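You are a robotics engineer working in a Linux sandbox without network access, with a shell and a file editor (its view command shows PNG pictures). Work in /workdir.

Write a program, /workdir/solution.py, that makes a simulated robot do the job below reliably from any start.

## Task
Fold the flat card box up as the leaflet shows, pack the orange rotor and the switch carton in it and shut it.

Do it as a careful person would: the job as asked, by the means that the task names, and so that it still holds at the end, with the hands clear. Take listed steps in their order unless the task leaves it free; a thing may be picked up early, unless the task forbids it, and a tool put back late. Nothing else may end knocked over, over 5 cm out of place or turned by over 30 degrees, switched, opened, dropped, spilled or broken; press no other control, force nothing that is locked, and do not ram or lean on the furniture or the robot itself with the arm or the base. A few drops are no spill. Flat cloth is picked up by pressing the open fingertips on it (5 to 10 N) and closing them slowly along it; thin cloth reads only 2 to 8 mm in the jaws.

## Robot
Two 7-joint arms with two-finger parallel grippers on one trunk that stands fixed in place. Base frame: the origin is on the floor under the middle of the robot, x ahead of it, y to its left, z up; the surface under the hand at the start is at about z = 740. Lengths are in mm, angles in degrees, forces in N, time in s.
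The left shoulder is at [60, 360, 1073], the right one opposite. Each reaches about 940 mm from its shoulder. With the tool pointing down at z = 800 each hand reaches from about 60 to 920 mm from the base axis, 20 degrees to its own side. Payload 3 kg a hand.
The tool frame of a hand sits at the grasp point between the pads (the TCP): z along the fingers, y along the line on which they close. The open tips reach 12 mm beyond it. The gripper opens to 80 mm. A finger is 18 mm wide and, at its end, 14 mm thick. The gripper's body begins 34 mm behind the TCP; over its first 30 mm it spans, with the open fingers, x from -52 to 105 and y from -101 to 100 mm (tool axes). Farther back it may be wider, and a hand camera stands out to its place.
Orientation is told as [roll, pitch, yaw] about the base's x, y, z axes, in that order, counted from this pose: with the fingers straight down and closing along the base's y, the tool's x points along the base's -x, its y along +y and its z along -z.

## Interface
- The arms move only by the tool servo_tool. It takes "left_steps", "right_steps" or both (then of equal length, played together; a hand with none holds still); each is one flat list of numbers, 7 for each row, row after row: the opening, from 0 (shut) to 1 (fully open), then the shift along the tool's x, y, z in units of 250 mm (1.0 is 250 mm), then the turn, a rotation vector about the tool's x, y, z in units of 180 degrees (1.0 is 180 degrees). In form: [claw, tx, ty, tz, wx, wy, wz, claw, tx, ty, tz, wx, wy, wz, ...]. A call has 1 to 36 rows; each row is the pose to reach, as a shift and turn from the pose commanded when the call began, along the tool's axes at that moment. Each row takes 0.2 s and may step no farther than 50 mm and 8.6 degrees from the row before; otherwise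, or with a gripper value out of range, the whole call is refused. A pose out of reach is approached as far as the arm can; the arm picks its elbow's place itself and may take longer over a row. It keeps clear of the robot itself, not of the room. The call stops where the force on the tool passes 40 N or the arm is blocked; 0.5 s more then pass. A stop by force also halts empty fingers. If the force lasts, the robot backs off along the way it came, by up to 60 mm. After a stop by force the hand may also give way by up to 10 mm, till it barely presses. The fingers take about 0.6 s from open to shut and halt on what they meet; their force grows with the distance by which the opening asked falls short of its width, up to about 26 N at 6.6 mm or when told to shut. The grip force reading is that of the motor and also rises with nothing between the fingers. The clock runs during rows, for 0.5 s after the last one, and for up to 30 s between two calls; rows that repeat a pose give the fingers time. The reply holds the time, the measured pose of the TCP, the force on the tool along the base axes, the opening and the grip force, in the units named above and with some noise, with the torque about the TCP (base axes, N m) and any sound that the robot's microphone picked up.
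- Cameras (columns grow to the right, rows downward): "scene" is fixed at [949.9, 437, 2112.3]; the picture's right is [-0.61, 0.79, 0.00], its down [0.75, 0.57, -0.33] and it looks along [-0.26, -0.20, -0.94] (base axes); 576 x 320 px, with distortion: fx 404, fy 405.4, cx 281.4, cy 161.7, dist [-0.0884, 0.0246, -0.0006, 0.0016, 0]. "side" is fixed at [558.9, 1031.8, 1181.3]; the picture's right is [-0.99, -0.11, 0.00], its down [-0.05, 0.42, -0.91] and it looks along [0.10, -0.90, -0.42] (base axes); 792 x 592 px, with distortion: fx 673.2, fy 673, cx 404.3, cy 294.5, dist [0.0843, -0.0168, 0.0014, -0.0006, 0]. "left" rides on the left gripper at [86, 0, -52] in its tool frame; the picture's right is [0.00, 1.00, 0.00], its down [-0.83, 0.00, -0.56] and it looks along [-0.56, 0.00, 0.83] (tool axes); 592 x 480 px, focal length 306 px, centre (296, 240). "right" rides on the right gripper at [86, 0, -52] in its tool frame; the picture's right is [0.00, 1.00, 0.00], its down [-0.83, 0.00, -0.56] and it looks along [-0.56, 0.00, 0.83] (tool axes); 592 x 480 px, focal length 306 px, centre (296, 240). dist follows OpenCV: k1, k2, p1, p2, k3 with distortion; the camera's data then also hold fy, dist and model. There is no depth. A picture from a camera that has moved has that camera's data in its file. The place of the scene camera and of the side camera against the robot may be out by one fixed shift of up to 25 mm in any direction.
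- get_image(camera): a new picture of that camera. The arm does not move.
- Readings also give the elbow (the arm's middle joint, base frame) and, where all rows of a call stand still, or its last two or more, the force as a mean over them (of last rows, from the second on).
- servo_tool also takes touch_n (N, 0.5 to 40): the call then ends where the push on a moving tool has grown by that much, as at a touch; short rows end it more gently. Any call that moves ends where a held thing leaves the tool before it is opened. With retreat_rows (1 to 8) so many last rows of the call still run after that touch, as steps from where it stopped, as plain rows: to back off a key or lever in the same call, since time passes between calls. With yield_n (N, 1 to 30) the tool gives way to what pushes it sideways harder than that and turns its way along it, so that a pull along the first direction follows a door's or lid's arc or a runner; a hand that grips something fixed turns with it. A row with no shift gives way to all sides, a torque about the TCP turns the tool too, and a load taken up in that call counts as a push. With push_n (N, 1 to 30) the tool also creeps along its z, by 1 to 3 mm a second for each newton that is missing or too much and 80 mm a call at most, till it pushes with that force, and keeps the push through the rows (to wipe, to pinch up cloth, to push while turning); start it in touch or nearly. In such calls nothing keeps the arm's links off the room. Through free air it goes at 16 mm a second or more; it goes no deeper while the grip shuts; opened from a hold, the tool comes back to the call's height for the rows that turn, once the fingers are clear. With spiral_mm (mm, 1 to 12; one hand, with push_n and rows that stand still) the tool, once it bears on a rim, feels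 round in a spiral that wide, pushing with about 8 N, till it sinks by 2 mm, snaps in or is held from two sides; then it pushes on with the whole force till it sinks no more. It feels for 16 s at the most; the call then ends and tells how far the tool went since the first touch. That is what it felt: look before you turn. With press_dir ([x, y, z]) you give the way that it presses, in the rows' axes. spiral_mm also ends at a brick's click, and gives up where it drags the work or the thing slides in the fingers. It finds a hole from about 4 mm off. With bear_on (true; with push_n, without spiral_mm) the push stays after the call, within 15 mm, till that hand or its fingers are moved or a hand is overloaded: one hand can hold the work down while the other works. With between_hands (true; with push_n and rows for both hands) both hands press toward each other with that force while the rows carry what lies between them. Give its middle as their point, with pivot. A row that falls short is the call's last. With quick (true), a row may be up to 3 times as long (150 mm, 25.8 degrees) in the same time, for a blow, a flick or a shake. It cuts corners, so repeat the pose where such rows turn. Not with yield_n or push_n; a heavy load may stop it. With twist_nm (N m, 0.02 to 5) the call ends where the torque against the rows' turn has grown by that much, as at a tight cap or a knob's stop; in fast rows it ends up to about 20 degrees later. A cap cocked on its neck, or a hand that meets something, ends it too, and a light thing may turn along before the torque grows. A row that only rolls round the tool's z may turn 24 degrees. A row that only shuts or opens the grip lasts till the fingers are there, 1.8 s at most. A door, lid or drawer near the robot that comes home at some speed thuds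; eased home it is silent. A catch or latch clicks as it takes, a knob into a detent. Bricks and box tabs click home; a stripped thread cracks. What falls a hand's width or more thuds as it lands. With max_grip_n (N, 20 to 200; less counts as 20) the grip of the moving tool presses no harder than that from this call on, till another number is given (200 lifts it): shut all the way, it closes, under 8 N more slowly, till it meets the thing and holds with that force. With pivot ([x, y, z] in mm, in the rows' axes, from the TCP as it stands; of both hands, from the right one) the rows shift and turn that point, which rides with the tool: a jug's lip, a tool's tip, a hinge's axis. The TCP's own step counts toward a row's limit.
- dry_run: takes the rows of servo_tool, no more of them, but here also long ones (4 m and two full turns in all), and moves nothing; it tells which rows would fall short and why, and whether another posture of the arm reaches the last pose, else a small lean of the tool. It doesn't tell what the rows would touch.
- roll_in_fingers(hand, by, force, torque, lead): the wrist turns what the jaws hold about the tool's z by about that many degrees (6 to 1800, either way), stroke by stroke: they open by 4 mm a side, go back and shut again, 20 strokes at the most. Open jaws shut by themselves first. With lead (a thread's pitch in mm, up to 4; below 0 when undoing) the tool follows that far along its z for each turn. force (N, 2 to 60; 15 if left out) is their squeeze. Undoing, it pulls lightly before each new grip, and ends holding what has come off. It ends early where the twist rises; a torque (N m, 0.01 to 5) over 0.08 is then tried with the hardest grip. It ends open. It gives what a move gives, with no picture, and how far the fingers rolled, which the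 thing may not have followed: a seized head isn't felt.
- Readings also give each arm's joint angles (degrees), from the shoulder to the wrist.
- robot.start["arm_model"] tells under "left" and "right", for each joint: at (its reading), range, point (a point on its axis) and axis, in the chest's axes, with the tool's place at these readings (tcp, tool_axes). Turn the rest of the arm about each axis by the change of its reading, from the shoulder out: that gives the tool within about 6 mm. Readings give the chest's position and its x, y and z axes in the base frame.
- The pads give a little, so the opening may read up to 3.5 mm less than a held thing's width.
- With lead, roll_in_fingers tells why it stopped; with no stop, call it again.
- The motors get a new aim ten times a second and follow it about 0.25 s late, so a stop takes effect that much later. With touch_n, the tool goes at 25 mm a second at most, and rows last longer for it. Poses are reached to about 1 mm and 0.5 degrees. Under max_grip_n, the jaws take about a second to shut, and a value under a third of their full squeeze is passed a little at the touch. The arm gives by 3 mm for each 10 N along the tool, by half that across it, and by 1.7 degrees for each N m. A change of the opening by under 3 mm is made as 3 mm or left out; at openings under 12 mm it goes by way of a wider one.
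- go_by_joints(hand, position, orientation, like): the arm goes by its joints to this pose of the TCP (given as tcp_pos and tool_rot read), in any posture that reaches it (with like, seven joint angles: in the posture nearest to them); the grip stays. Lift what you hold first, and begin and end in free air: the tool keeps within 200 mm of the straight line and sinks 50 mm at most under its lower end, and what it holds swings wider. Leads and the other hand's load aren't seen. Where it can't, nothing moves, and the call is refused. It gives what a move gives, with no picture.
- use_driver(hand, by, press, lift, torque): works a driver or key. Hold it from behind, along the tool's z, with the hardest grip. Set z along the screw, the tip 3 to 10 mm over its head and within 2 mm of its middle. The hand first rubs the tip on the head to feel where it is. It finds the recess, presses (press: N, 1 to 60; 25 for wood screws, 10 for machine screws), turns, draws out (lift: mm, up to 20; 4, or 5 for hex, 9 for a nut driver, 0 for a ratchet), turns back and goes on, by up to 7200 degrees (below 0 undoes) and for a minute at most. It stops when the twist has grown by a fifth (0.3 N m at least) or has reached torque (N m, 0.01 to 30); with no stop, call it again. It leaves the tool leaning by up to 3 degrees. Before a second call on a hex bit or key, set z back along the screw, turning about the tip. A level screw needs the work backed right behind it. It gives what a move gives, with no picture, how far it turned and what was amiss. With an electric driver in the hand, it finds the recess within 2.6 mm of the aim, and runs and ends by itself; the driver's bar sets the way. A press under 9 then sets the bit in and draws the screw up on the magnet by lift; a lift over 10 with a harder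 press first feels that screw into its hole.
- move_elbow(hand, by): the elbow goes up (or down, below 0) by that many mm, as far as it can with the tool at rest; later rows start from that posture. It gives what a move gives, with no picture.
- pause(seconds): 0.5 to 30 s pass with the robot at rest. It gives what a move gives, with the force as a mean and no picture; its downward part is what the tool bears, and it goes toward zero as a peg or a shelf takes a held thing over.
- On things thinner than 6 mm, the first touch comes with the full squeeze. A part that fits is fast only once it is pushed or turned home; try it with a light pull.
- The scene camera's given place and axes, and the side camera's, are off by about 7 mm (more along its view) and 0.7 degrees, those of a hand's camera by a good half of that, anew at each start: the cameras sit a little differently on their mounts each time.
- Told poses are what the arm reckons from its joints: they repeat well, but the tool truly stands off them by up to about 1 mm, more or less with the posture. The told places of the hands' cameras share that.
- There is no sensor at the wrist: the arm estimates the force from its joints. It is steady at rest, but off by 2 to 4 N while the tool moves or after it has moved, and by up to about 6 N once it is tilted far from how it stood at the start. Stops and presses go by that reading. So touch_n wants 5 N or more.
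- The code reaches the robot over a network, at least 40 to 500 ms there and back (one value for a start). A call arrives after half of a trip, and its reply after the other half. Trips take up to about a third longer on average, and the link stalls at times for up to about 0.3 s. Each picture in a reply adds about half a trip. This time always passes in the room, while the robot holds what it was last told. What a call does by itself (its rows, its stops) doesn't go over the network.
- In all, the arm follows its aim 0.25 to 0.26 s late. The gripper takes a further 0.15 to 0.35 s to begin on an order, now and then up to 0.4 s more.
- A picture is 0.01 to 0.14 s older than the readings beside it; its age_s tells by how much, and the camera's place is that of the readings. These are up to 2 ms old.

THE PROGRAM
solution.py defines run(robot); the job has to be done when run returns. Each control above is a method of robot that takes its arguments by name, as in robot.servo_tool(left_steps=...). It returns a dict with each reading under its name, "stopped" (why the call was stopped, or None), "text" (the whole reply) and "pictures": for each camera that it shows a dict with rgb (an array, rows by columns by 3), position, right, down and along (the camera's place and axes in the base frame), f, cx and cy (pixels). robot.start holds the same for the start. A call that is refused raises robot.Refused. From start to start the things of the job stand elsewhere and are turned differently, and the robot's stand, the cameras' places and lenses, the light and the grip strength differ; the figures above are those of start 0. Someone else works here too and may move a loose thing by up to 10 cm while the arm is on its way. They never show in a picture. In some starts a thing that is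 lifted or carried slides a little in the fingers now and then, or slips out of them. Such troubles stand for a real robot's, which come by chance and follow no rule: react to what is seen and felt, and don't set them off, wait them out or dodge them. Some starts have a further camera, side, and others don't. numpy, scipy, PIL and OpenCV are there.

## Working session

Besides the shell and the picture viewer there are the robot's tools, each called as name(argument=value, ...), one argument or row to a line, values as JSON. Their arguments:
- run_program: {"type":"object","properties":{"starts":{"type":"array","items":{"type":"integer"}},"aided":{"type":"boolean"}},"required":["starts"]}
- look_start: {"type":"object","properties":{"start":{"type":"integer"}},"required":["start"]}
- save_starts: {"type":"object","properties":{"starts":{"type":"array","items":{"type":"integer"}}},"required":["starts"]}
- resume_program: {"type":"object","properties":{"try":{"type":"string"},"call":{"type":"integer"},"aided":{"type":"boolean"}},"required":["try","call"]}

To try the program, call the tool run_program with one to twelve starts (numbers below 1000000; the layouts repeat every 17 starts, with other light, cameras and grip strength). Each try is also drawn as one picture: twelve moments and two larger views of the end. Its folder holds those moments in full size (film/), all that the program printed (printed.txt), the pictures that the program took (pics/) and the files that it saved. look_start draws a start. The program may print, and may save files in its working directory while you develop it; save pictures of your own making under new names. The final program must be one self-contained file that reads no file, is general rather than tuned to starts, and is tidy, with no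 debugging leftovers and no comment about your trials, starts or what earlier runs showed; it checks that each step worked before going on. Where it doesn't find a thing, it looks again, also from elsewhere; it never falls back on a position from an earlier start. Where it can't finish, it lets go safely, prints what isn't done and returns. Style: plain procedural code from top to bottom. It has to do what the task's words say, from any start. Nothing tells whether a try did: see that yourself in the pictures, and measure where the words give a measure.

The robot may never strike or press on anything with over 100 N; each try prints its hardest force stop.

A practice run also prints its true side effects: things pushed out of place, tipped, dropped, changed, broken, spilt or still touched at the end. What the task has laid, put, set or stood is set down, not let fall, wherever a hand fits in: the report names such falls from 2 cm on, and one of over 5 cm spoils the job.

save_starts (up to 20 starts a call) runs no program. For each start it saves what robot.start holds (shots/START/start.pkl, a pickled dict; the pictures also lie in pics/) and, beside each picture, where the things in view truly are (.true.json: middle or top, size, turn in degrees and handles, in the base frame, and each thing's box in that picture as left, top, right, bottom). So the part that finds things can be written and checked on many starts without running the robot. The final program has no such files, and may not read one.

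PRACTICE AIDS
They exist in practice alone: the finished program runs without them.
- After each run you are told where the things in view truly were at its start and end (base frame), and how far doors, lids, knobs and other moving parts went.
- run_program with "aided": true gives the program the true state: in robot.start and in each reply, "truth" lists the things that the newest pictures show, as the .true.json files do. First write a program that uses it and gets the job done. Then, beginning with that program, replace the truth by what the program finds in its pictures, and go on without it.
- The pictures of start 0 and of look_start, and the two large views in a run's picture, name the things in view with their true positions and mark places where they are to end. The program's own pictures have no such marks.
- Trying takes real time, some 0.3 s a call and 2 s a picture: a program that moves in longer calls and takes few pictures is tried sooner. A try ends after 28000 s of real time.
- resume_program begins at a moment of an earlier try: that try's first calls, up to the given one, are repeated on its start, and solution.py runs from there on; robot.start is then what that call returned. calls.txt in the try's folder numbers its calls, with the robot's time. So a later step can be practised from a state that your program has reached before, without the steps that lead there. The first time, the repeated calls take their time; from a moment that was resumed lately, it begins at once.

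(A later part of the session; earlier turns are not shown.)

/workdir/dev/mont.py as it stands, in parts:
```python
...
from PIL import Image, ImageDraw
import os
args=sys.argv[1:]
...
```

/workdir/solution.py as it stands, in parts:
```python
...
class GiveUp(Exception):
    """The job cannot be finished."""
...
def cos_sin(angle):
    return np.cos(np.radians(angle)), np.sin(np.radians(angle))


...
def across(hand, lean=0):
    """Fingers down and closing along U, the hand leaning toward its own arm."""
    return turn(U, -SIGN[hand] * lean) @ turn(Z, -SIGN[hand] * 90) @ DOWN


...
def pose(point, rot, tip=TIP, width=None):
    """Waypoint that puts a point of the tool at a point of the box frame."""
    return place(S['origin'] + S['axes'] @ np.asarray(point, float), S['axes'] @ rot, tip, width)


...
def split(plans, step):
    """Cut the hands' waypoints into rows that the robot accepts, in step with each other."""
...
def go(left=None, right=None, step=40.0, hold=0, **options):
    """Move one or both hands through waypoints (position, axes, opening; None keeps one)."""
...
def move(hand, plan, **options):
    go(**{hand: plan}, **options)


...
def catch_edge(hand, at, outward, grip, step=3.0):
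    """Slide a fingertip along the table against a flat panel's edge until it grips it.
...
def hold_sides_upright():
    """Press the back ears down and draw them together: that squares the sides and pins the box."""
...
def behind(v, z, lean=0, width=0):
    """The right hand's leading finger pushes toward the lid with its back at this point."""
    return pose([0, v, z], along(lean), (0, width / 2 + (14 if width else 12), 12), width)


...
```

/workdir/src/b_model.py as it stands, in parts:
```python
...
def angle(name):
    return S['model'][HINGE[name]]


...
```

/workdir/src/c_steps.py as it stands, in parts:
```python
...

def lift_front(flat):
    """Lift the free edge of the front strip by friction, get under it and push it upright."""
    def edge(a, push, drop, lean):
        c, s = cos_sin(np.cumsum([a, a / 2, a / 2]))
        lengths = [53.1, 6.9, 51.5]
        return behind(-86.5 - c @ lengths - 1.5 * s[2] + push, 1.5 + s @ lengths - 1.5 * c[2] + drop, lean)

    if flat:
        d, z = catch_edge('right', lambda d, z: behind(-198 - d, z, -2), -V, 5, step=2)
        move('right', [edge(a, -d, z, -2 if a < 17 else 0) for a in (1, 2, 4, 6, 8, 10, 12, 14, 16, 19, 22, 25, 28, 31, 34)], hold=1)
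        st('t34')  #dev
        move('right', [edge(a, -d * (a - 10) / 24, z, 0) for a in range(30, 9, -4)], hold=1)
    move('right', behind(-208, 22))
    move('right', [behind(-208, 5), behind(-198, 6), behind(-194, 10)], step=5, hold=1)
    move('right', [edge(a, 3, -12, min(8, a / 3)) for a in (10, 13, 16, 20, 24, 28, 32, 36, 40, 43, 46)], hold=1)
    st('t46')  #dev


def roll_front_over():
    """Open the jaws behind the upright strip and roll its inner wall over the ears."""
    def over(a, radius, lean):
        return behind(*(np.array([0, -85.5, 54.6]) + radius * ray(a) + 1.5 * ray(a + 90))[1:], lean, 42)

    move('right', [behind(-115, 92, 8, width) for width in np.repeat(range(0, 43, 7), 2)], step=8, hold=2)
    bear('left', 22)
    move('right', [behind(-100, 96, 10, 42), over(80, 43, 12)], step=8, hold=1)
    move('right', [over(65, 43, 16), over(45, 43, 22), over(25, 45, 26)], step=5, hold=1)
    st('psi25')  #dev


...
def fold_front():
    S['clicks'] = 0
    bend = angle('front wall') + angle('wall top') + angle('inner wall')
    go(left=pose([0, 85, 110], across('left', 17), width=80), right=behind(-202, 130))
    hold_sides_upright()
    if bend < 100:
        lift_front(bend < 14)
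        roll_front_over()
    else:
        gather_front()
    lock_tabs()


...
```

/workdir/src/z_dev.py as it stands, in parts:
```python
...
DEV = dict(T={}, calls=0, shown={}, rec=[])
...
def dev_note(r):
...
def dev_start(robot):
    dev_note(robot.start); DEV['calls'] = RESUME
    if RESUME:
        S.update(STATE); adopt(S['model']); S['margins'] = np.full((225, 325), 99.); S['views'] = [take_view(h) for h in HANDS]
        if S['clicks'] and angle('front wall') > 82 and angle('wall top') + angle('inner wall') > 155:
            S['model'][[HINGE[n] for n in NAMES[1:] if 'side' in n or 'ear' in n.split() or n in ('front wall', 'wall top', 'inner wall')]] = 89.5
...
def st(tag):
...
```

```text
truly, at the end (base frame, mm): flat card box middle [598.0, 140.0, 742.0], turned 1.0 degrees; orange rotor middle [758.0, -88.0, 749.0], turned -125.0 degrees; flat card box inside top [598.0, 142.0, 743.0], turned 1.0 degrees; switch carton middle [660.0, -160.0, 749.0], turned -27.0 degrees; flat card box inner wall middle [601.0, -20.0, 767.0], turned to 1.4 degrees (shut 90.0, open 0.0); flat card box left front ear middle [530.0, 52.0, 774.0], turned to 81.4 degrees (shut 90.0, open 0.0); flat card box right front ear middle [670.0, 53.0, 775.0], turned to 80.4 degrees (shut 90.0, open 0.0); flat card box wall top middle [600.0, -2.0, 744.0], turned to 48.9 degrees (shut 90.0, open 0.0); flat card box front wall middle [600.0, 27.0, 741.0], turned to -0.0 degrees (shut 90.0, open 0.0); flat card box lid middle [594.0, 362.0, 741.0], turned to 0.0 degrees (shut 90.0, open 0.0); flat card box lid flap middle [592.0, 465.0, 742.0], turned to 0.0 degrees (shut 90.0, open 0.0); flat card box left lid wing middle [486.0, 363.0, 742.0], turned to 0.1 degrees (shut 90.0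, open 0.0); flat card box right lid wing middle [702.0, 367.0, 742.0], turned to 0.0 degrees (shut 90.0, open 0.0); flat card box left side middle [500.0, 139.0, 767.0], turned to 75.8 degrees (shut 90.0, open 0.0); flat card box right side middle [696.0, 142.0, 767.0], turned to 74.8 degrees (shut 90.0, open 0.0); flat card box back wall middle [596.0, 254.0, 742.0], turned to -0.0 degrees (shut 90.0, open 0.0)
truly, parts that move: flat card box left back ear turns from 90 (shut) to 0 (open) degrees: 0 at the start, -2.4 to 172 on the way, 89.2 at the end; flat card box left side turns from 90 (shut) to 0 (open) degrees: 0 at the start, -0.9 to 136.2 on the way, 75.8 at the end; flat card box left lid wing turns from 90 (shut) to 0 (open) degrees: 0 at the start, 0 to 0.1 on the way, 0.1 at the end; flat card box left front ear turns from 90 (shut) to 0 (open) degrees: -0 at the start, -2.3 to 155.5 on the way, 81.4 at the end; flat card box back wall turns from 90 (shut) to 0 (open) degrees: -0 at the start, -0.2 to 10 on the way, -0 at the end; flat card box lid turns from 90 (shut) to 0 (open) degrees: 0 at the start, 0 to 0.1 on the way, 0 at the end; flat card box front wall turns from 90 (shut) to 0 (open) degrees: -0 at the start, -1.2 to 11.3 on the way, -0 at the end; flat card box wall top turns from 90 (shut) to 0 (open) degrees: -0 at the start, -0.2 to 88.7 on the way, 48.9 at the end
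moving the carton aside: the carton is not in the fingers
Not done: folding and locking the front wall, and all that follows it.

start 26: the program ran to its end; ended at 68 s after 60 calls; force stops 0; side effects: none; picture: runs/065_start26/film.png
truly, at the start (base frame, mm): flat card box middle [655.0, -17.0, 741.0], turned -7.0 degrees; orange rotor middle [915.0, -151.0, 749.0], turned -81.0 degrees; flat card box inside top [655.0, -15.0, 743.0], turned -7.0 degrees; switch carton middle [570.0, -297.0, 749.0], turned 144.0 degrees; flat card box left back ear middle [550.0, 109.0, 741.0], turned to 0.0 degrees (shut 90.0, open 0.0); flat card box back wall middle [668.0, 96.0, 741.0], turned to -0.0 degrees (shut 90.0, open 0.0); flat card box left lid wing middle [574.0, 219.0, 741.0], turned to 0.0 degrees (shut 90.0, open 0.0); flat card box lid middle [680.0, 203.0, 741.0], turned to 0.0 degrees (shut 90.0, open 0.0); flat card box left side middle [537.0, -3.0, 741.0], turned to 0.0 degrees (shut 90.0, open 0.0); flat card box right back ear middle [785.0, 82.0, 741.0], turned to 0.0 degrees (shut 90.0, open 0.0); flat card box lid flap middle [692.0, 306.0, 741.0], turned to 0.0 degrees (shut 90.0, open 0.0); flat card box right lid wing middle [787.0, 194.0, 741.0], turned to 0.0 degrees (shut 90.0, open 0.0); flat card box right side middle [772.0, -30.0, 741.0], turned to 0.0 degrees (shut 90.0, open 0.0); flat card box left front ear middle [525.0, -115.0, 741.0], turned to -0.0 degrees (shut 90.0, open 0.0); flat card box front wall middle [642.0, -129.0, 741.0], turned to -0.0 degrees (shut 90.0, open 0.0); flat card box wall top middle [639.0, -159.0, 741.0], turned to -0.0 degrees (shut 90.0, open 0.0)
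truly, at the end (base frame, mm): flat card box middle [603.0, 147.0, 742.0], turned 0.0 degrees; orange rotor middle [915.0, -151.0, 749.0], turned -81.0 degrees; flat card box inside top [603.0, 148.0, 743.0], turned 0.0 degrees; switch carton middle [570.0, -297.0, 749.0], turned 144.0 degrees; flat card box front wall middle [603.0, 33.0, 742.0], turned to 0.0 degrees (shut 90.0, open 0.0); flat card box wall top middle [603.0, 4.0, 742.0], turned to -0.0 degrees (shut 90.0, open 0.0); flat card box lid middle [603.0, 368.0, 741.0], turned to 0.0 degrees (shut 90.0, open 0.0); flat card box inner wall middle [603.0, -26.0, 741.0], turned to 0.0 degrees (shut 90.0, open 0.0); flat card box lid flap middle [604.0, 471.0, 742.0], turned to 0.0 degrees (shut 90.0, open 0.0); flat card box left lid wing middle [496.0, 372.0, 742.0], turned to 0.0 degrees (shut 90.0, open 0.0); flat card box right lid wing middle [711.0, 371.0, 742.0], turned to 0.0 degrees (shut 90.0, open 0.0); flat card box right front ear middle [721.0, 34.0, 742.0], turned to 0.0 degrees (shut 90.0, open 0.0); flat card box left front ear middle [485.0, 34.0, 742.0], turned to 0.0 degrees (shut 90.0, open 0.0); flat card box back wall middle [603.0, 260.0, 742.0], turned to -0.0 degrees (shut 90.0, open 0.0); flat card box right side middle [721.0, 146.0, 742.0], turned to 0.0 degrees (shut 90.0, open 0.0); flat card box left side middle [485.0, 147.0, 742.0], turned to 0.0 degrees (shut 90.0, open 0.0)
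truly, parts that move: flat card box left back ear turns from 90 (shut) to 0 (open) degrees: 0 at the start, 0 to 0 on the way, 0 at the end; flat card box back wall turns from 90 (shut) to 0 (open) degrees: -0 at the start, -0 to -0 on the way, -0 at the end; flat card box left lid wing turns from 90 (shut) to 0 (open) degrees: 0 at the start, 0 to 0 on the way, 0 at the end; flat card box lid turns from 90 (shut) to 0 (open) degrees: 0 at the start, 0 to 0 on the way, 0 at the end; flat card box left side turns from 90 (shut) to 0 (open) degrees: 0 at the start, 0 to 0 on the way, 0 at the end; flat card box right back ear turns from 90 (shut) to 0 (open) degrees: 0 at the start, 0 to 0 on the way, 0 at the end; flat card box lid flap turns from 90 (shut) to 0 (open) degrees: 0 at the start, 0 to 0 on the way, 0 at the end; flat card box right lid wing turns from 90 (shut) to 0 (open) degrees: 0 at the start, 0 to 0 on the way, 0 at the end
drawing the rotor nearer: the rotor lies too far away
drawing the rotor nearer: the rotor lies too far away
drawing the rotor nearer: the rotor lies too far away
drawing the rotor nearer: the rotor lies too far away
drawing the rotor nearer: the rotor lies too far away
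drawing the rotor nearer: the rotor lies too far away
Not done: drawing the rotor nearer, and all that follows it.
```

```bash
cd /workdir; for s in 29 17 26 33; do echo "# $s"; head -12 runs/065_start$s/log.txt | cut -c1-150; done; dev/D 065_start29 1 45 150; dev/D 065_start33 1 20 200
```

```text
# 29
surve #4 t=3 box 658 218 30.0 rotor 758 -97 71 carton 581 -37 136 edge 456
bringblankintoreach #15 t=22 box 658 227 29.6 
bringblankintoreach #25 t=37 box 663 234 30.0 
bringblankintoreach #36 t=53 box 667 236 30.2 
bringblankintoreach #47 t=68 box 673 229 30.3 
bringblankintoreach #58 t=83 box 670 233 30.1 
bringblankintoreach #68 t=98 box 670 233 30.2 
GIVEUP bringing the blank into reach
# 17
surve #4 t=2 box 640 220 24.0 rotor 735 -185 139 carton 790 -60 52 edge 504
bringblankintoreach #15 t=21 box 675 207 23.7 
bringblankintoreach #25 t=36 box 689 209 24.3 
bringblankintoreach #35 t=50 box 693 209 24.5 
bringblankintoreach #46 t=64 box 696 210 24.5 
bringblankintoreach #56 t=79 box 696 210 24.5 
bringblankintoreach #66 t=92 box 696 210 24.5 
GIVEUP bringing the blank into reach
# 26
surve #4 t=3 box 658 -18 -6.6 rotor 921 -149 56 carton 574 -297 144 edge 504
bringblankintoreach #19 t=30 box 601 146 0.3 
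calib #26 t=36 box 602 147 0.1 
TROUBLE drawing the rotor nearer the rotor lies too far away
drawirotorneare #33 t=44 box 603 147 0.1 rotor 921 -149 56 carton 574 -297 144
TROUBLE drawing the rotor nearer the rotor lies too far away
drawirotorneare #38 t=49 box 602 147 0.1 rotor 921 -149 56 carton 574 -297 144
TROUBLE drawing the rotor nearer the rotor lies too far away
drawirotorneare #43 t=53 box 602 147 0.1 rotor 921 -149 56 carton 574 -297 144
TROUBLE drawing the rotor nearer the rotor lies too far away
drawirotorneare #48 t=57 box 602 147 0.1 rotor 921 -149 56 carton 574 -297 144
TROUBLE drawing the rotor nearer the rotor lies too far away
# 33
surve #4 t=3 box 530 154 7.2 rotor 707 -180 71 carton 505 -115 157 edge 384
TROUBLE bringing the blank into reach stopped in row 2 (left hand): the force on the tool passed its limit at 41 N
bringblankintoreach #18 t=29 box 539 158 7.5 
bringblankintoreach #31 t=51 box 555 157 3.5 
bringblankintoreach #44 t=73 box 560 156 1.8 
calib #51 t=82 box 558 154 1.6 
movincartoaside #70 t=119 box 558 154 1.6 rotor 707 -180 71 carton 476 -136 157
liftifarside #89 t=155 box 557 154 1.9 Fs=28 
liftinearside #108 t=191 box 560 155 2.3 Ns=31 
creassides #118 t=215 box 560 154 2.6 Ns=75 Fs=75 
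foldifarfrontear #136 t=251 box 559 155 2.6 FF=83 
foldinearfrontear #154 t=287 box 559 155 2.7 NF=83 
== surve #4 box 658 218 30.0 rotor 758 -97 71 carton 581 -37 136 edge 456
drag0 #9 L 0 21 4.4 F -5 3 8 w40 sw2/5 
drag1 #10 L 2 21 4.7 F -4 1 4 w40 sw1/5 
home out -1 #13 sw-0/11 
== bringblankintoreach #15 box 658 227 29.6 
drag0 #19 L 0 22 4.5 F -5 2 11 w40 sw2/6 
drag1 #20 L 1 21 4.5 F -5 0 8 w40 sw2/6 
home out -1 #23 sw-0/11 
== bringblankintoreach #25 box 663 234 30.0 
drag0 #30 L 0 21 4.4 F -2 1 10 w40 sw2/6 
drag1 #31 L 1 22 4.4 F -3 3 10 w40 sw2/6 
home out -1 #34 sw-0/12 
== bringblankintoreach #36 box 667 236 30.2 
drag0 #41 L 0 21 4.6 F -4 3 9 w40 sw2/5 
drag1 #42 L 1 22 4.6 F -4 4 8 w40 sw2/5 
home out -1 #45 sw-0/10 
== surve #4 box 530 154 7.2 rotor 707 -180 71 carton 505 -115 157 edge 384
drag0 #12 L 0 231 4.5 F 0 -1 11 w40 R 0 -159 4.3 F -1 0 10 w40 sw-0/9 
 >> stopped in row 2 (left hand): the force on the tool passed its limit at 41 N 
trouble #13 L -60 229 4.8 F 1 0 1 w40 R -13 -159 4.5 F 3 0 1 w40 sw-0/9 
home out -4 #16 sw-1/5 
== bringblankintoreach #18 box 539 158 7.5 
```

```bash
cd /workdir; grep -n "wing" runs/065_start42/log.txt runs/065_start27/log.txt runs/065_start33/log.txt | cut -c1-140; dev/D 065_start42 205 270 150 | grep -v home; echo; dev/D 065_start33 280 343 150 | grep -v home | tail -22
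```

```text
runs/065_start42/log.txt:12:foldifarwing #226 t=382 box 536 143 2.5 NF=90 FF=90 wt=90 iw=90 Fw=87 
runs/065_start42/log.txt:13:TROUBLE folding the near wing stopped in row 4 (left hand): the force on the tool passed its limit at 40 N
runs/065_start42/log.txt:14:foldinearwing #243 t=408 box 539 143 1.8 
runs/065_start42/log.txt:15:TROUBLE folding the near wing stopped in row 3 (left hand): the force on the tool passed its limit at 40 N
runs/065_start42/log.txt:16:foldinearwing #262 t=437 box 541 143 0.6 
runs/065_start42/log.txt:17:TROUBLE folding the near wing stopped in row 3 (left hand): the force on the tool passed its limit at 40 N
runs/065_start42/log.txt:18:foldinearwing #281 t=464 box 544 144 -0.1 
runs/065_start42/log.txt:19:GIVEUP folding the near wing
runs/065_start27/log.txt:13:foldifarwing #243 t=452 box 541 152 2.3 NF=90 FF=90 wt=90 Fw=89 
runs/065_start27/log.txt:14:TROUBLE folding the near wing stopped in row 4 (left hand): the force on the tool passed its limit at 52 N
runs/065_start27/log.txt:15:foldinearwing #260 t=483 box 543 153 1.5 
runs/065_start27/log.txt:16:foldinearwing #287 t=534 box 541 151 0.1 Nw=89 
runs/065_start33/log.txt:17:foldifarwing #278 t=551 box 564 122 1.4 Fw=89 
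runs/065_start33/log.txt:18:TROUBLE folding the near wing stopped in row 3 (left hand): the force on the tool passed its limit at 50 N
runs/065_start33/log.txt:19:foldinearwing #296 t=585 box 567 122 0.7 
runs/065_start33/log.txt:20:TROUBLE folding the near wing stopped in row 4 (left hand): the force on the tool passed its limit at 40 N
runs/065_start33/log.txt:21:foldinearwing #314 t=619 box 567 122 0.6 
runs/065_start33/log.txt:22:foldinearwing #341 t=674 box 568 122 0.1 Nw=4 
runs/065_start33/log.txt:23:GIVEUP folding the near wing
hold #207 L 0 340 130.7 F -1 -1 0 R 0 172 5.6 F -4 -6 20 w50 sw-1/20 
 table -0.6 sag -0.4 #212 L 149 262 2.2 F 1 -1 2 R 0 172 5.6 F -2 -3 18 w50 sw-0/20 
 creep d-1 z-1.8 #213 L 145 263 2.3 F 8 0 -1 R -1 172 5.8 F -2 -3 18 w50 sw-0/20 
 creep d-4 z-1.8 #214 L 143 265 2.7 F 11 1 -1 R -2 172 5.7 F -4 -3 18 w50 sw-0/21 
a30 #215 L 137 265 24.2 F 8 3 -3 R -2 172 5.7 F -4 -3 18 w50 sw-0/21 
top #219 L 63 263 12.8 F -1 -1 5 R -2 173 5.7 F -3 -2 17 w50 sw1/21 
== foldifarwing #226 box 536 143 2.5 NF=90 FF=90 wt=90 iw=90 Fw=87 
hold #233 L 0 340 130.6 F -1 -2 1 R -1 171 5.8 F -3 -7 20 w50 sw-2/21 
 >> stopped in row 4 (left hand): the force on the tool passed its limit at 40 N 
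trouble #238 L -149 262 2.8 F -1 -2 1 R -1 171 6.1 F 0 -1 3 w50 sw-1/21 
== foldinearwing #243 box 539 143 1.8 
hold #251 L -2 341 130.3 F 0 -2 0 R 1 172 5.9 F -4 -5 20 w50 sw-1/21 
 table -0.3 sag 0.4 #256 L -149 262 2.8 F -3 -2 3 R 1 172 5.9 F -3 -4 19 w50 sw1/21 
 >> stopped in row 3 (left hand): the force on the tool passed its limit at 40 N 
trouble #257 L -148 262 2.8 F -3 0 -1 w4 R 1 172 6.4 F 0 0 1 w50 sw1/21 
== foldinearwing #262 box 541 143 0.6 
hold #270 L -1 340 130.6 F -1 -2 0 R 0 172 6.0 F -5 -6 21 w50 sw1/22 

hold #286 L 0 340 130.3 F 0 -1 0 R 0 171 5.6 F -3 -5 19 w50 sw-3/16 
 >> stopped in row 3 (left hand): the force on the tool passed its limit at 50 N 
trouble #291 L -150 262 3.3 F 2 -1 0 w8 R 1 172 6.0 F 2 0 1 w50 sw-1/16 
== foldinearwing #296 box 567 122 0.7 
hold #304 L -1 339 130.1 F 2 0 -1 R -1 171 5.6 F -6 -7 20 w50 sw-1/17 
 >> stopped in row 4 (left hand): the force on the tool passed its limit at 40 N 
trouble #309 L -151 261 3.5 F 0 0 0 R 0 171 6.0 F 1 -2 2 w50 sw2/17 
== foldinearwing #314 box 567 122 0.6 
hold #321 L 0 340 130.5 F 1 -1 -2 R -1 172 5.5 F -5 -5 19 w50 sw1/18 
 table 0.2 sag 0.4 #326 L -149 262 3.4 F -1 0 2 R 0 172 5.7 F -3 -3 19 w50 sw5/18 
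 creep d-1 z-0.2 #327 L -143 262 3.4 F -2 0 3 R 0 172 5.7 F -3 -3 18 w50 sw5/18 
 creep d-4 z-0.2 #328 L -142 262 3.3 F -5 0 4 R 0 172 5.7 F -2 -2 19 w50 sw5/18 
 creep d-7 z-0.2 #329 L -140 263 3.2 F -9 2 4 R 2 172 5.7 F 1 0 18 w50 sw4/18 
a30 #330 L -131 262 25.3 F 1 0 0 R 3 172 5.8 F 4 0 17 w50 sw3/18 
top #334 L -64 262 11.2 F 1 0 1 R 3 172 5.8 F 4 0 17 w50 sw4/18 
== foldinearwing #341 box 568 122 0.1 Nw=4 
```

```bash
cd /workdir; for s in 32 18 22; do echo "# $s"; grep -A4 nearbackear runs/065_start$s/log.txt | cut -c1-140; done; n=$(grep nearbackear runs/065_start32/log.txt | sed 's/.*#\([0-9]*\).*/\1/'); dev/D 065_start32 $n $((n+45)) 150 | grep -v home; echo; n=$(grep nearbackear runs/065_start38/log.txt | sed 's/.*#\([0-9]*\).*/\1/'); dev/D 065_start38 $n $((n+35)) 150 | grep -v home
```

```text
# 32
foldinearbackear #164 t=276 box 557 147 3.7 NB=90 
foldiandlockifrontwall #228 t=406 box 557 144 3.5 
foldiandlockifrontwall #292 t=538 box 556 144 3.1 wt=15 iw=32 
foldiandlockifrontwall #349 t=654 box 556 141 3.0 
GIVEUP folding and locking the front wall
# 18
foldinearbackear #149 t=260 box 537 153 0.5 NB=93 
foldiandlockifrontwall #214 t=392 box 537 154 -0.1 wt=6 
foldiandlockifrontwall #277 t=526 box 537 146 -0.4 wt=39 iw=5 
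foldiandlockifrontwall #331 t=640 box 537 139 -0.6 fw=4 wt=14 iw=33 
GIVEUP folding and locking the front wall
# 22
foldinearbackear #231 t=361 box 597 145 1.4 NB=88 
foldiandlockifrontwall #296 t=485 box 597 144 1.3 
foldiandlockifrontwall #362 t=610 box 597 144 0.9 fw=4 wt=-6 iw=52 
foldiandlockifrontwall #418 t=719 box 597 140 0.8 wt=16 iw=34 
GIVEUP folding and locking the front wall
== foldinearbackear #164 box 557 147 3.7 NB=90 
ears held #177 L 1 85 42.7 F -2 0 20 w48 R 0 -213 130.6 F -2 -2 -1 sw0/-2 
 table -0.7 sag -0.4 #181 L 1 85 42.5 F -1 0 20 w48 R 0 -215 -0.6 F -1 -4 3 sw0/-3 
 creep d0 z-1.9 #182 L 1 85 42.5 F -1 0 20 w48 R 0 -211 -0.5 F 0 -6 3 sw0/-3 
 creep d-2 z-1.9 #183 L 1 85 42.5 F -1 1 20 w48 R 0 -211 -0.5 F -2 -9 4 sw0/-3 
 creep d-4 z-1.9 #184 L 1 85 42.5 F -1 1 20 w48 R 0 -211 -0.5 F -3 -14 5 sw0/-3 
t34 #185 L 1 85 42.4 F -1 0 20 w48 R 0 -163 82.4 F -1 -2 -1 sw0/-1 
t46 #189 L 1 85 42.5 F -1 0 20 w48 R 0 -133 84.2 F -1 -3 1 sw0/2 
psi25 #192 L 1 85 42.5 F 0 0 20 w48 R 0 -77 59.8 F 0 -1 0 w42 sw0/14 
B z30 w38 #194 L 1 85 42.5 F 0 0 20 w48 R 0 -67 31.4 F -1 -2 0 w38 sw0/0 gap20 block-body 
B z24 w30 #195 L 1 85 42.5 F 0 0 20 w48 R 0 -71 25.0 F -2 -3 0 w30 sw0/-2 gap19 block-body 
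B z15 w27 #196 L 1 85 42.5 F 0 1 20 w48 R 0 -73 15.1 F -2 -1 1 w27 sw0/-2 
B z14 w22 #199 L 0 145 94.2 F 1 -1 0 w52 R 0 -75 14.2 F -1 -1 2 w22 sw-1/-2 
B z14 w17 #200 L 0 145 94.2 F 0 -1 0 w52 R 0 -78 14.3 F -1 -1 0 w17 sw-1/-2 
B z13 w13 #201 L 0 145 94.2 F 0 -1 0 w52 R 0 -80 13.1 F -1 -2 0 w13 sw-1/-2 
B z8 w13 #202 L 0 145 94.2 F 0 -1 0 w52 R 0 -80 8.4 F -1 -2 1 w13 sw-1/-2 
z15 w13.0 #203 L 0 145 94.2 F 1 -1 0 w52 R 0 -80 14.7 F -1 -1 0 w13 sw-1/-2 
z15 w7.5 #204 L 0 145 94.2 F 1 -1 0 w52 R 0 -80 14.7 F -1 -1 0 w8 sw-1/-2 
z0 w7.5 #205 L 0 145 94.2 F 1 -1 0 w52 R 1 -80 1.9 F -3 -2 4 w8 sw-1/-2 
z1 w13.0 #206 L 0 145 94.2 F 0 -1 0 w52 R 1 -80 1.9 F -1 -1 2 w13 sw-1/-2 
z-1 w13.0 #207 L 0 145 94.3 F 1 -1 0 w52 R 1 -80 1.9 F -1 -1 6 w13 sw-1/-2 
z15 w13.0 #208 L 0 145 94.2 F 1 -1 0 w52 R 0 -81 14.9 F -1 -1 -1 w13 sw-1/-2 
z15 w6.0 #209 L 0 145 94.2 F 1 -1 0 w52 R 0 -81 14.9 F -1 -1 -1 w6 sw-1/-2 

== foldinearbackear #159 box 495 148 1.5 NB=89 
ears held #172 L 0 85 44.0 F -2 1 22 w49 R -1 -214 130.7 F 0 3 2 sw12/3 
 table 1.0 sag -0.2 #176 L 1 85 43.9 F -3 2 21 w49 R -1 -215 1.5 F -1 1 3 sw12/3 
 creep d0 z-0.0 #177 L 1 85 43.9 F -2 2 21 w49 R -1 -211 1.6 F -2 -1 3 sw12/3 
 creep d-2 z-0.0 #178 L 1 85 43.9 F -2 2 21 w49 R 0 -209 1.5 F 0 -2 3 sw12/3 
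 creep d-4 z-0.0 #179 L 1 85 43.9 F -2 2 21 w49 R 0 -209 1.5 F 0 -7 4 sw12/3 
t34 #180 L 1 85 43.8 F -2 2 21 w49 R -1 -163 84.4 F 0 1 0 sw12/4 
t46 #184 L 1 85 44.0 F -2 2 21 w49 R 0 -135 85.9 F 2 -2 4 sw12/8 
psi25 #188 L 1 85 43.3 F -2 1 22 w49 R 0 -76 61.5 F 1 2 6 w42 sw12/21 
B z30 w38 #190 L 1 85 42.4 F -2 1 20 w48 R 0 -67 34.3 F 3 1 6 w38 sw12/5 gap21 block-body 
B z24 w30 #191 L 1 86 42.5 F -2 1 20 w48 R 0 -71 26.9 F 1 3 6 w30 sw12/4 gap20 block-body 
B z15 w27 #192 L 1 86 42.5 F -2 2 20 w48 R 0 -73 17.4 F 1 1 6 w25 sw12/4 
```

```bash
cd /workdir; for d in runs/06[145]_*; do awk -v t=$(basename $d) '/^ears held/{on=1; s=t" L"$9" "; next} on&&/^ table/{s=s" tb"$2" sag"$4} on&&/^ creep/{i=1; while($i!="R") i++; s=s" |"$2" v"$(i+2)" z"$(i+3)" F"$(i+6)","$(i+7)} on&&/^t34/{i=1; while($i!="R") i++; s=s" T34 F"$(i+6)","$(i+7); j=index($0,"|"); if(j) s=s" "substr($0,j+8)} on&&/^psi25/{i=1; while($i!="R") i++; print s" psi F"$(i+7); on=0}' $d/detail.txt; done | cut -c1-210
```

```text
061_start14 LF  tb0.5 sag-0.1 |d0 v-211 z0.8 F-7,6 |d-2 v-211 z0.9 F-10,6 |d-4 v-210 z0.9 F-15,8 T34 F-7,3  NB=89 fw=34 wt=23 iw=14 psi F3
061_start2 LF  tb0.3 sag-0.6 |d0 v-211 z0.5 F-7,4 |d-2 v-211 z0.5 F-10,5 |d-4 v-210 z0.6 F-14,6 T34 F-6,2  fw=32 wt=26 iw=14 psi F6
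061_start5 LF  tb0.6 sag-0.3 |d0 v-211 z0.8 F-4,1 |d-2 v-210 z1.0 F-7,3 |d-4 v-210 z1.0 F-10,3 T34 F-5,3  NF=84 NB=93 FB=92 fw=33 wt=23 iw=14 psi F2
061_start9 LF  tb0.3 sag0.0 |d0 v-211 z0.4 F-4,2 |d-2 v-211 z0.5 F-7,3 |d-4 v-211 z0.5 F-11,4 T34 F-1,-1  Fs=89 NB=91 FB=90 fw=6 wt=2 iw=-1 psi F3
064_start23 LF  tb0.3 sag-0.7 |d0 v-210 z0.7 F-5,3 |d-2 v-210 z0.8 F-9,4 |d-4 v-210 z0.8 F-11,4 T34 F-6,1  fw=33 wt=24 iw=14 psi F0
064_start24 LF  tb0.1 sag-0.4 |d0 v-211 z0.5 F-3,4 |d-2 v-210 z0.5 F-7,6 |d-4 v-210 z0.5 F-9,6 T34 F1,-2  NB=94 fw=4 wt=4 iw=-1 psi F3
064_start25 LF  tb0.4 sag-0.3 |d0 v-211 z1.0 F-5,3 |d-2 v-211 z1.1 F-7,3 |d-4 v-209 z0.5 F-8,4 T34 F-5,2  NF=84 NB=94 FB=92 fw=36 wt=16 iw=14 psi F2
065_start18 LF  tb0.6 sag-0.5 |d0 v-211 z0.9 F-4,5 |d-2 v-210 z0.9 F-8,6 |d-4 v-210 z1.0 F-12,7 T34 F0,1 psi F1
065_start18 LF  tb0.5 sag-0.3 |d0 v-211 z0.9 F-3,6 |d-2 v-210 z0.9 F-7,8 |d-4 v-210 z1.0 F-11,8 T34 F-4,2 psi F0
065_start18 LF  psi F1
065_start20 LF  tb-0.2 sag0.2 |d0 v-211 z0.3 F-6,3 |d-2 v-211 z0.3 F-9,3 |d-4 v-211 z0.4 F-13,4 T34 F-7,2 psi F3
065_start22 LF  tb0.7 sag-0.6 |d0 v-210 z1.2 F-3,3 |d-2 v-210 z1.2 F-7,4 |d-4 v-210 z1.2 F-9,4 T34 F0,0 psi F1
065_start22 LF  tb0.6 sag-0.5 |d0 v-210 z0.9 F-3,3 |d-2 v-210 z0.9 F-7,4 |d-4 v-210 z1.1 F-11,5 T34 F-2,-1 psi F1
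065_start22 LF  psi F1
065_start27 LF  tb0.3 sag-0.3 |d0 v-212 z0.8 F-4,2 |d-2 v-211 z0.8 F-8,4 |d-4 v-211 z0.5 F-12,4 T34 F-6,2 psi F2
065_start30 LF  tb0.2 sag-0.5 |d0 v-211 z0.5 F-4,3 |d-2 v-211 z0.5 F-8,4 |d-4 v-211 z0.5 F-11,5 T34 F-1,-1 psi F5
065_start32 LF  tb-0.7 sag-0.4 |d0 v-211 z-0.5 F-6,3 |d-2 v-211 z-0.5 F-9,4 |d-4 v-211 z-0.5 F-14,5 T34 F-2,-1 psi F0
065_start32 LF  tb-0.9 sag-0.4 |d0 v-211 z-0.5 F-6,2 |d-2 v-210 z-0.5 F-10,4 |d-4 v-210 z-0.6 F-13,4 T34 F-4,0 psi F1
065_start32 LF  psi F1
065_start33 LF  tb-0.0 sag-0.3 |d0 v-212 z0.4 F-5,6 |d-2 v-211 z0.5 F-7,4 |d-4 v-210 z0.5 F-10,7 T34 F-5,1 psi F1
065_start38 LF  tb1.0 sag-0.2 |d0 v-211 z1.6 F-1,3 |d-2 v-209 z1.5 F-2,3 |d-4 v-209 z1.5 F-7,4 T34 F1,0 psi F6
065_start42 LF  tb0.5 sag-0.3 |d0 v-211 z0.7 F-5,4 |d-2 v-210 z0.7 F-8,5 |d-4 v-210 z0.7 F-12,6 T34 F-6,3 psi F2
```

```bash
cd /workdir; python3 - <<'EOF'
s=open('mk').read()
a=s.index("    if len(sys.argv)>3:"); b=s.index("    import os")
s=s[:a]+'''    tab={}
    for arg in sys.argv[2:]:
        t,c=arg.split(':'); d='/workdir/runs/'+t
        l=[l for l in open(d+'/states.txt') if l.startswith(c+' ')][0]
        clock=[float(x.split()[1]) for x in open(d+'/calls.txt') if x.split()[0]==c][0]
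        tab[clock]='(%s, %s)'%(c,l.split(' ',1)[1].strip())
    s+='\\nfrom numpy import array\\nRESUMES={%s}\\n'%', '.join('%s: %s'%kv for kv in tab.items())
'''+s[b:]
open('mk','w').write(s)
z=open('src/z_dev.py').read()
z=z.replace("""    dev_note(robot.start); DEV['calls'] = RESUME
""","""    global RESUME
    RESUME, STATE = RESUMES[min(RESUMES, key=lambda c: abs(c - robot.start['clock']))] if robot.start['clock'] > 1 else (0, None)
    dev_note(robot.start); DEV['calls'] = RESUME
""")
open('src/z_dev.py','w').write(z)
EOF
cat > src/extra.py <<'EOF'

def fold_tray():
    go(left=pose([0, 85, 110], across('left', 17), width=80), right=behind(-202, 130))
    hold_sides_upright()
    def edge(a, push, drop, lean):
        c, s = cos_sin(np.cumsum([a, a / 2, a / 2]))
        lengths = [53.1, 6.9, 51.5]
        return behind(-86.5 - c @ lengths - 1.5 * s[2] + push, 1.5 + s @ lengths - 1.5 * c[2] + drop, lean)
    d, z = catch_edge('right', lambda d, z: behind(-198 - d, z, -2), -V, 5, step=2)
    for a in (0.5, 1, 1.5, 2, 3, 4, 6, 8, 10, 12, 14, 16, 19, 22, 25, 28, 31, 34):
        move('right', edge(a, -d, z, -2 if a < 17 else 0)); st('a%.1f' % a)
    raise GiveUp('exp')
def withdraw(): pass
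EOF
for s in 32 18 22; do grep nearbackear runs/065_start$s/log.txt | cut -c1-40; done; ./mk vision 065_start32:164 065_start18:149 065_start22:231; tail -c 1500 solution.py | head -3 | cut -c1-200
```

```text
foldinearbackear #164 t=276 box 557 147 
foldinearbackear #149 t=260 box 537 153 
foldinearbackear #231 t=361 box 597 145 
.6233,   0.    ,  -1.3656,   0.7176,         3.1099,   0.0584,  -0.1485,  -0.6278,   3.9018,  -1.4661,  -1.6395,   0.1334,  -0.2769,  -0.0345]), 'items': {'rotor': array([ 600.5237, -232.5445,  135.  

def fold_tray():
```

resume_program(
  try="065_start32",
  call=164,
  aided=true,
)

```text
start 32: the program ran to its end; ended at 328 s after 40 calls; force stops 0; side effects: spares inner is still touched; spares right back ear is still touched; spares left back ear is still touched; picture: runs/066_start32/film.png
truly, at the start (base frame, mm): flat card box middle [539.0, 113.0, 741.0], turned 15.0 degrees; orange rotor middle [677.0, -138.0, 749.0], turned 134.0 degrees; flat card box inside top [538.0, 114.0, 743.0], turned 15.0 degrees; switch carton middle [479.0, -195.0, 749.0], turned 67.0 degrees; flat card box back wall middle [510.0, 222.0, 741.0], turned to -0.0 degrees (shut 90.0, open 0.0); flat card box right back ear middle [624.0, 252.0, 741.0], turned to 0.0 degrees (shut 90.0, open 0.0); flat card box left back ear middle [396.0, 191.0, 741.0], turned to 0.0 degrees (shut 90.0, open 0.0); flat card box lid middle [482.0, 327.0, 741.0], turned to -0.0 degrees (shut 90.0, open 0.0); flat card box right side middle [653.0, 143.0, 741.0], turned to 0.0 degrees (shut 90.0, open 0.0); flat card box left side middle [424.0, 82.0, 741.0], turned to 0.0 degrees (shut 90.0, open 0.0); flat card box right lid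 wing middle [585.0, 357.0, 741.0], turned to 0.0 degrees (shut 90.0, open 0.0); flat card box left lid wing middle [377.0, 302.0, 741.0], turned to 0.0 degrees (shut 90.0, open 0.0); flat card box front wall middle [568.0, 3.0, 741.0], turned to -0.0 degrees (shut 90.0, open 0.0); flat card box inner wall middle [583.0, -54.0, 741.0], turned to -0.0 degrees (shut 90.0, open 0.0); flat card box lid flap middle [455.0, 427.0, 741.0], turned to 0.0 degrees (shut 90.0, open 0.0); flat card box wall top middle [575.0, -26.0, 741.0], turned to -0.0 degrees (shut 90.0, open 0.0)
truly, at the end (base frame, mm): flat card box middle [558.0, 149.0, 741.0], turned 4.0 degrees; orange rotor middle [677.0, -138.0, 749.0], turned 134.0 degrees; flat card box inside top [558.0, 151.0, 743.0], turned 4.0 degrees; switch carton middle [479.0, -195.0, 749.0], turned 67.0 degrees; flat card box inner wall middle [568.0, 5.0, 801.0], turned to 13.6 degrees (shut 90.0, open 0.0); flat card box back wall middle [550.0, 262.0, 741.0], turned to 0.0 degrees (shut 90.0, open 0.0); flat card box right back ear middle [614.0, 236.0, 768.0], turned to 91.3 degrees (shut 90.0, open 0.0); flat card box left back ear middle [491.0, 227.0, 768.0], turned to 92.9 degrees (shut 90.0, open 0.0); flat card box wall top middle [567.0, 17.0, 774.0], turned to 19.8 degrees (shut 90.0, open 0.0); flat card box front wall middle [565.0, 41.0, 757.0], turned to 34.4 degrees (shut 90.0, open 0.0); flat card box left front ear middle [502.0, 60.0, 768.0], turned to 86.8 degrees (shut 90.0, open 0.0); flat card box right front ear middle [626.0, 68.0, 768.0], turned to 85.9 degrees (shut 90.0, open 0.0); flat card box left side middle [467.0, 143.0, 768.0], turned to 90.7 degrees (shut 90.0, open 0.0); flat card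 box right side middle [649.0, 155.0, 768.0], turned to 90.1 degrees (shut 90.0, open 0.0); flat card box lid middle [543.0, 370.0, 742.0], turned to -0.0 degrees (shut 90.0, open 0.0); flat card box right lid wing middle [650.0, 381.0, 742.0], turned to 0.1 degrees (shut 90.0, open 0.0)
truly, parts that move: flat card box back wall turns from 90 (shut) to 0 (open) degrees: -0 at the start, -0.2 to 0.1 on the way, 0 at the end; flat card box right back ear turns from 90 (shut) to 0 (open) degrees: 0 at the start, -0.5 to 168.2 on the way, 91.3 at the end; flat card box left back ear turns from 90 (shut) to 0 (open) degrees: 0 at the start, -1.7 to 172 on the way, 92.9 at the end; flat card box lid turns from 90 (shut) to 0 (open) degrees: -0 at the start, -0 to 0.1 on the way, -0 at the end; flat card box right side turns from 90 (shut) to 0 (open) degrees: 0 at the start, 0 to 134.6 on the way, 90.1 at the end; flat card box left side turns from 90 (shut) to 0 (open) degrees: 0 at the start, 0 to 135.7 on the way, 90.7 at the end; flat card box right lid wing turns from 90 (shut) to 0 (open) degrees: 0 at the start, 0 to 0.1 on the way, 0.1 at the end; flat card box left lid wing turns from 90 (shut) to 0 (open) degrees: 0 at the start, 0 to 0.1 on the way, 0.1 at the end
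Not done: exp, and all that follows it.
```

resume_program(
  try="065_start22",
  call=231,
  aided=true,
)

```text
start 22: the program ran to its end; ended at 410 s after 41 calls; force stops 0; side effects: spares right back ear is still touched; spares left back ear is still touched; picture: runs/067_start22/film.png
truly, at the start (base frame, mm): flat card box middle [746.0, 295.0, 741.0], turned 17.0 degrees; orange rotor middle [747.0, -68.0, 749.0], turned -125.0 degrees; flat card box inside top [745.0, 296.0, 743.0], turned 17.0 degrees; switch carton middle [609.0, -36.0, 749.0], turned -30.0 degrees; flat card box left back ear middle [600.0, 368.0, 741.0], turned to 0.0 degrees (shut 90.0, open 0.0); flat card box left side middle [633.0, 260.0, 741.0], turned to 0.0 degrees (shut 90.0, open 0.0); flat card box left lid wing middle [577.0, 478.0, 741.0], turned to 0.0 degrees (shut 90.0, open 0.0); flat card box left front ear middle [666.0, 153.0, 741.0], turned to -0.0 degrees (shut 90.0, open 0.0); flat card box back wall middle [713.0, 403.0, 741.0], turned to -0.0 degrees (shut 90.0, open 0.0); flat card box lid middle [681.0, 506.0, 741.0], turned to 0.0 degrees (shut 90.0, open 0.0); flat card box front wall middle [779.0, 186.0, 741.0], turned to -0.0 degrees (shut 90.0, open 0.0); flat card box wall top middle [788.0, 158.0, 741.0], turned to -0.0 degrees (shut 90.0, open 0.0); flat card box lid flap middle [651.0, 605.0, 741.0], turned to 0.0 degrees (shut 90.0, open 0.0)
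truly, at the end (base frame, mm): flat card box middle [599.0, 146.0, 741.0], turned 1.0 degrees; orange rotor middle [758.0, -88.0, 749.0], turned -125.0 degrees; flat card box inside top [599.0, 148.0, 743.0], turned 1.0 degrees; switch carton middle [660.0, -160.0, 749.0], turned -27.0 degrees; flat card box back wall middle [597.0, 259.0, 741.0], turned to 0.0 degrees (shut 90.0, open 0.0); flat card box right back ear middle [658.0, 232.0, 767.0], turned to 87.6 degrees (shut 90.0, open 0.0); flat card box left back ear middle [536.0, 228.0, 767.0], turned to 89.8 degrees (shut 90.0, open 0.0); flat card box inner wall middle [603.0, -26.0, 742.0], turned to -1.0 degrees (shut 90.0, open 0.0); flat card box wall top middle [602.0, 3.0, 742.0], turned to 2.5 degrees (shut 90.0, open 0.0); flat card box front wall middle [601.0, 33.0, 741.0], turned to -0.0 degrees (shut 90.0, open 0.0); flat card box left front ear middle [539.0, 57.0, 767.0], turned to 81.7 degrees (shut 90.0, open 0.0); flat card box right front ear middle [663.0, 60.0, 767.0], turned to 80.7 degrees (shut 90.0, open 0.0); flat card box right side middle [690.0, 148.0, 768.0], turned to 92.0 degrees (shut 90.0, open 0.0); flat card box left side middle [508.0, 144.0, 768.0], turned to 92.0 degrees (shut 90.0, open 0.0); flat card box lid middle [594.0, 367.0, 742.0], turned to -0.0 degrees (shut 90.0, open 0.0); flat card box right lid wing middle [702.0, 373.0, 742.0], turned to 0.1 degrees (shut 90.0, open 0.0)
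truly, parts that move: flat card box left back ear turns from 90 (shut) to 0 (open) degrees: 0 at the start, -2.4 to 172 on the way, 89.8 at the end; flat card box left side turns from 90 (shut) to 0 (open) degrees: 0 at the start, -0.9 to 136.2 on the way, 92 at the end; flat card box left lid wing turns from 90 (shut) to 0 (open) degrees: 0 at the start, 0 to 0.1 on the way, 0.1 at the end; flat card box left front ear turns from 90 (shut) to 0 (open) degrees: -0 at the start, -2.3 to 155.5 on the way, 81.7 at the end; flat card box back wall turns from 90 (shut) to 0 (open) degrees: -0 at the start, -0.2 to 0.4 on the way, 0 at the end; flat card box lid turns from 90 (shut) to 0 (open) degrees: 0 at the start, 0 to 0.1 on the way, -0 at the end; flat card box front wall turns from 90 (shut) to 0 (open) degrees: -0 at the start, -0.3 to 11.6 on the way, -0 at the end; flat card box wall top turns from 90 (shut) to 0 (open) degrees: -0 at the start, -0.2 to 17 on the way, 2.5 at the end
Not done: exp, and all that follows it.
```

```bash
cd /workdir; for t in 066_start32 067_start22; do grep -E "^a[0-9]|creep|table|held" runs/$t/detail.txt | sed -E 's/#[0-9]+ t=[0-9]+ //; s/L [-0-9. ]+F [-0-9 ]+w[0-9]+ //; s/sw[-0-9\/]+ //; s/(Ns|Fs|NF|FF|NB|FB)=[0-9]+ ?//g'; done
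```

```text
ears held R 0 -214 130.0 F -1 -1 -1 | 0 0 y4 
 table -0.9 sag -0.3 R 1 -216 -0.6 F 0 -3 2 | 1 0 y4 
 creep d0 z-1.8 R 0 -211 -0.5 F -2 -6 2 | 1 0 y4 
 creep d-2 z-1.8 R 0 -211 -0.5 F -3 -10 3 | 1 0 y4 
 creep d-4 z-1.8 R 0 -210 -0.5 F -2 -12 3 | 1 0 y4 
a0.5 R 0 -210 -0.3 F -1 -10 -1 | 1 0 y4 
a1.0 R 0 -210 0.3 F -1 -10 0 | 1 0 y4 
a1.5 R 0 -210 2.1 F -1 -10 -1 | 1 0 y4 fw=1
a2.0 R 0 -210 3.4 F -2 -10 -2 | 1 1 y4 
a3.0 R 0 -209 6.2 F -3 -8 -2 | 1 1 y4 fw=2 wt=1 iw=1
a4.0 R 0 -209 8.8 F -1 -9 0 | 1 1 y4 wt=2
a6.0 R 1 -208 15.4 F -2 -9 -2 | 1 1 y4 fw=5 wt=4 iw=3
a8.0 R 0 -207 21.4 F -1 -8 0 | 1 1 y4 fw=6 wt=5 iw=5
a10.0 R 1 -205 27.3 F -2 -7 1 | 1 1 y4 fw=8 wt=7 iw=6
a12.0 R 0 -203 33.0 F -1 -8 -1 | 1 2 y4 fw=10 wt=9 iw=8
a14.0 R 0 -201 37.4 F -2 -8 -1 | 1 2 y4 fw=11 wt=10
a16.0 R 0 -198 43.4 F 0 -8 -1 | 1 2 y4 fw=13 wt=11 iw=10
a19.0 R 0 -194 50.5 F -1 -6 -2 | 1 2 y4 fw=16 wt=13 iw=12
a22.0 R 0 -190 58.1 F -4 -7 -1 | 1 2 y4 fw=19
a25.0 R 0 -184 65.0 F -1 -7 1 | 1 2 y4 fw=24 wt=14 iw=13
a28.0 R 0 -179 71.3 F -2 -7 0 | 1 2 y4 fw=27 wt=16
a31.0 R 0 -172 76.8 F -2 -6 0 | 1 2 y4 fw=29 wt=20 iw=14
a34.0 R 0 -165 82.6 F -1 -6 0 | 1 2 y4 fw=34
ears held R 0 -214 129.7 F 1 1 0 | 1 0 y2 
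 table 0.4 sag -0.6 R 0 -217 1.1 F 1 -5 4 | 1 0 y1 
 creep d0 z-1.0 R 0 -211 0.8 F 0 -4 4 | 2 0 y1 
 creep d-2 z-1.0 R 0 -210 0.9 F 1 -7 4 | 2 0 y1 
 creep d-4 z-1.0 R 0 -210 1.0 F -1 -10 5 | 2 0 y1 
a0.5 R 0 -210 1.0 F 1 -8 1 | 2 0 y1 
a1.0 R 0 -210 1.2 F 1 -8 -1 | 2 0 y1 
a1.5 R 0 -209 2.8 F 2 -8 -1 | 2 0 y1 
a2.0 R 0 -210 4.1 F 2 -8 -1 | 2 0 y1 wt=1 iw=1
a3.0 R 0 -209 7.7 F 2 -7 1 | 2 1 y1 wt=3 iw=3
a4.0 R 0 -208 10.0 F 0 -6 -1 | 2 1 y1 fw=1
a6.0 R 0 -208 15.8 F 1 -7 -2 | 2 1 y1 wt=6 iw=5
a8.0 R 0 -206 22.0 F 4 -6 -1 | 2 1 y1 fw=4 wt=8 iw=7
a10.0 R 0 -205 27.6 F 0 -5 0 | 2 1 y1 fw=5 wt=10 iw=9
a12.0 R 0 -203 33.4 F 2 -5 0 | 2 1 y1 fw=7 wt=11 iw=10
a14.0 R 0 -201 38.4 F 2 -5 0 | 2 1 y1 fw=8 wt=12 iw=11
a16.0 R 0 -198 43.9 F 0 -6 0 | 2 1 y1 fw=9 wt=14 iw=13
a19.0 R 0 -194 51.3 F 0 -4 0 | 2 1 y1 fw=12 wt=17 iw=14
a22.0 R 0 -187 59.2 F 0 1 0 | 2 1 y1 fw=0 wt=2 iw=-1
a25.0 R 0 -183 65.6 F 1 1 0 | 2 1 y1 
a28.0 R 0 -176 72.2 F 0 1 0 | 2 1 y1 
a31.0 R 1 -171 76.8 F 1 0 -2 | 2 1 y1 
a34.0 R 0 -163 83.1 F 0 0 -1 | 2 1 y1 
```

```bash
cd /workdir; python3 - <<'EOF'
s=open('src/c_steps.py').read()
a=s.index("def lift_front(flat):"); b=s.index("def roll_front_over():")
s=s[:a]+'''def strip_edge(wall, top, inner):
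    """Where (v, z) the free edge of the front strip is at these angles of its three creases."""
    c, s = cos_sin(np.cumsum([wall, top, inner]))
    lengths = [53.1, 6.9, 51.5]
    return np.array([-86.5 - c @ lengths - 1.5 * s[2], 1.5 + s @ lengths - 1.5 * c[2]])


def curl_front():
    """Turn the front strip's edge up by friction, until it stays far enough off the table to get under it."""
    def at(a, push):
        c, s = cos_sin(a / 2)
        return behind(*strip_edge(0, a - min(a / 2, 14), min(a / 2, 14)) + (push * c, z - push * s), -2)

    d, z = catch_edge('right', lambda d, z: behind(-198 - d, z, -2), -V, 7, step=2)
    for a in (2, 4, 7, 10, 14, 18, 22, 26, 30, 35, 40, 45, 50, 55):  #dev
        move('right', at(a, -d)); st('c%d' % a)  #dev
    move('right', [at(a, -d * (a - 20) / 30) for a in range(50, 19, -6)])
    move('right', behind(-210, 20), hold=1)
    st('rest')  #dev


def lift_front(wall, top):
    """Get under the edge of the front strip, which rests at these angles, and push the strip upright."""
    def at(a, push):
        load = min(a - wall, 8 + 0.43 * a)
        lean = np.interp(a, [22, 46], [18, 8])
        v, z = strip_edge(a, top + 0.6 * load, 0.53 * load)
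        return behind(v + push + 12 * np.tan(np.radians(lean)), max(z - 12, 9), lean)

    move('right', at(wall, -14), step=15)
    move('right', at(wall, 2), step=4, hold=1)
    st('l0')  #dev
    for a in np.arange(wall + 2, 47, 4):  #dev
        move('right', at(a, 3)); st('l%d' % a)  #dev


'''+s[b:]
s=s.replace("""    if bend < 100:
        lift_front(bend < 14)
        roll_front_over()""","""    if bend < 100:
        if bend < 10:
            curl_front()
        lift_front(max(angle('front wall'), 0), max(bend - angle('front wall'), 15))
        roll_front_over()""")
open('src/c_steps.py','w').write(s)
EOF
cat > src/extra.py <<'EOF'

def fold_lid(): raise GiveUp('exp')
def withdraw(): pass
EOF
./mk vision 065_start32:164 065_start18:149 065_start22:231
```

```text
(no output)
```

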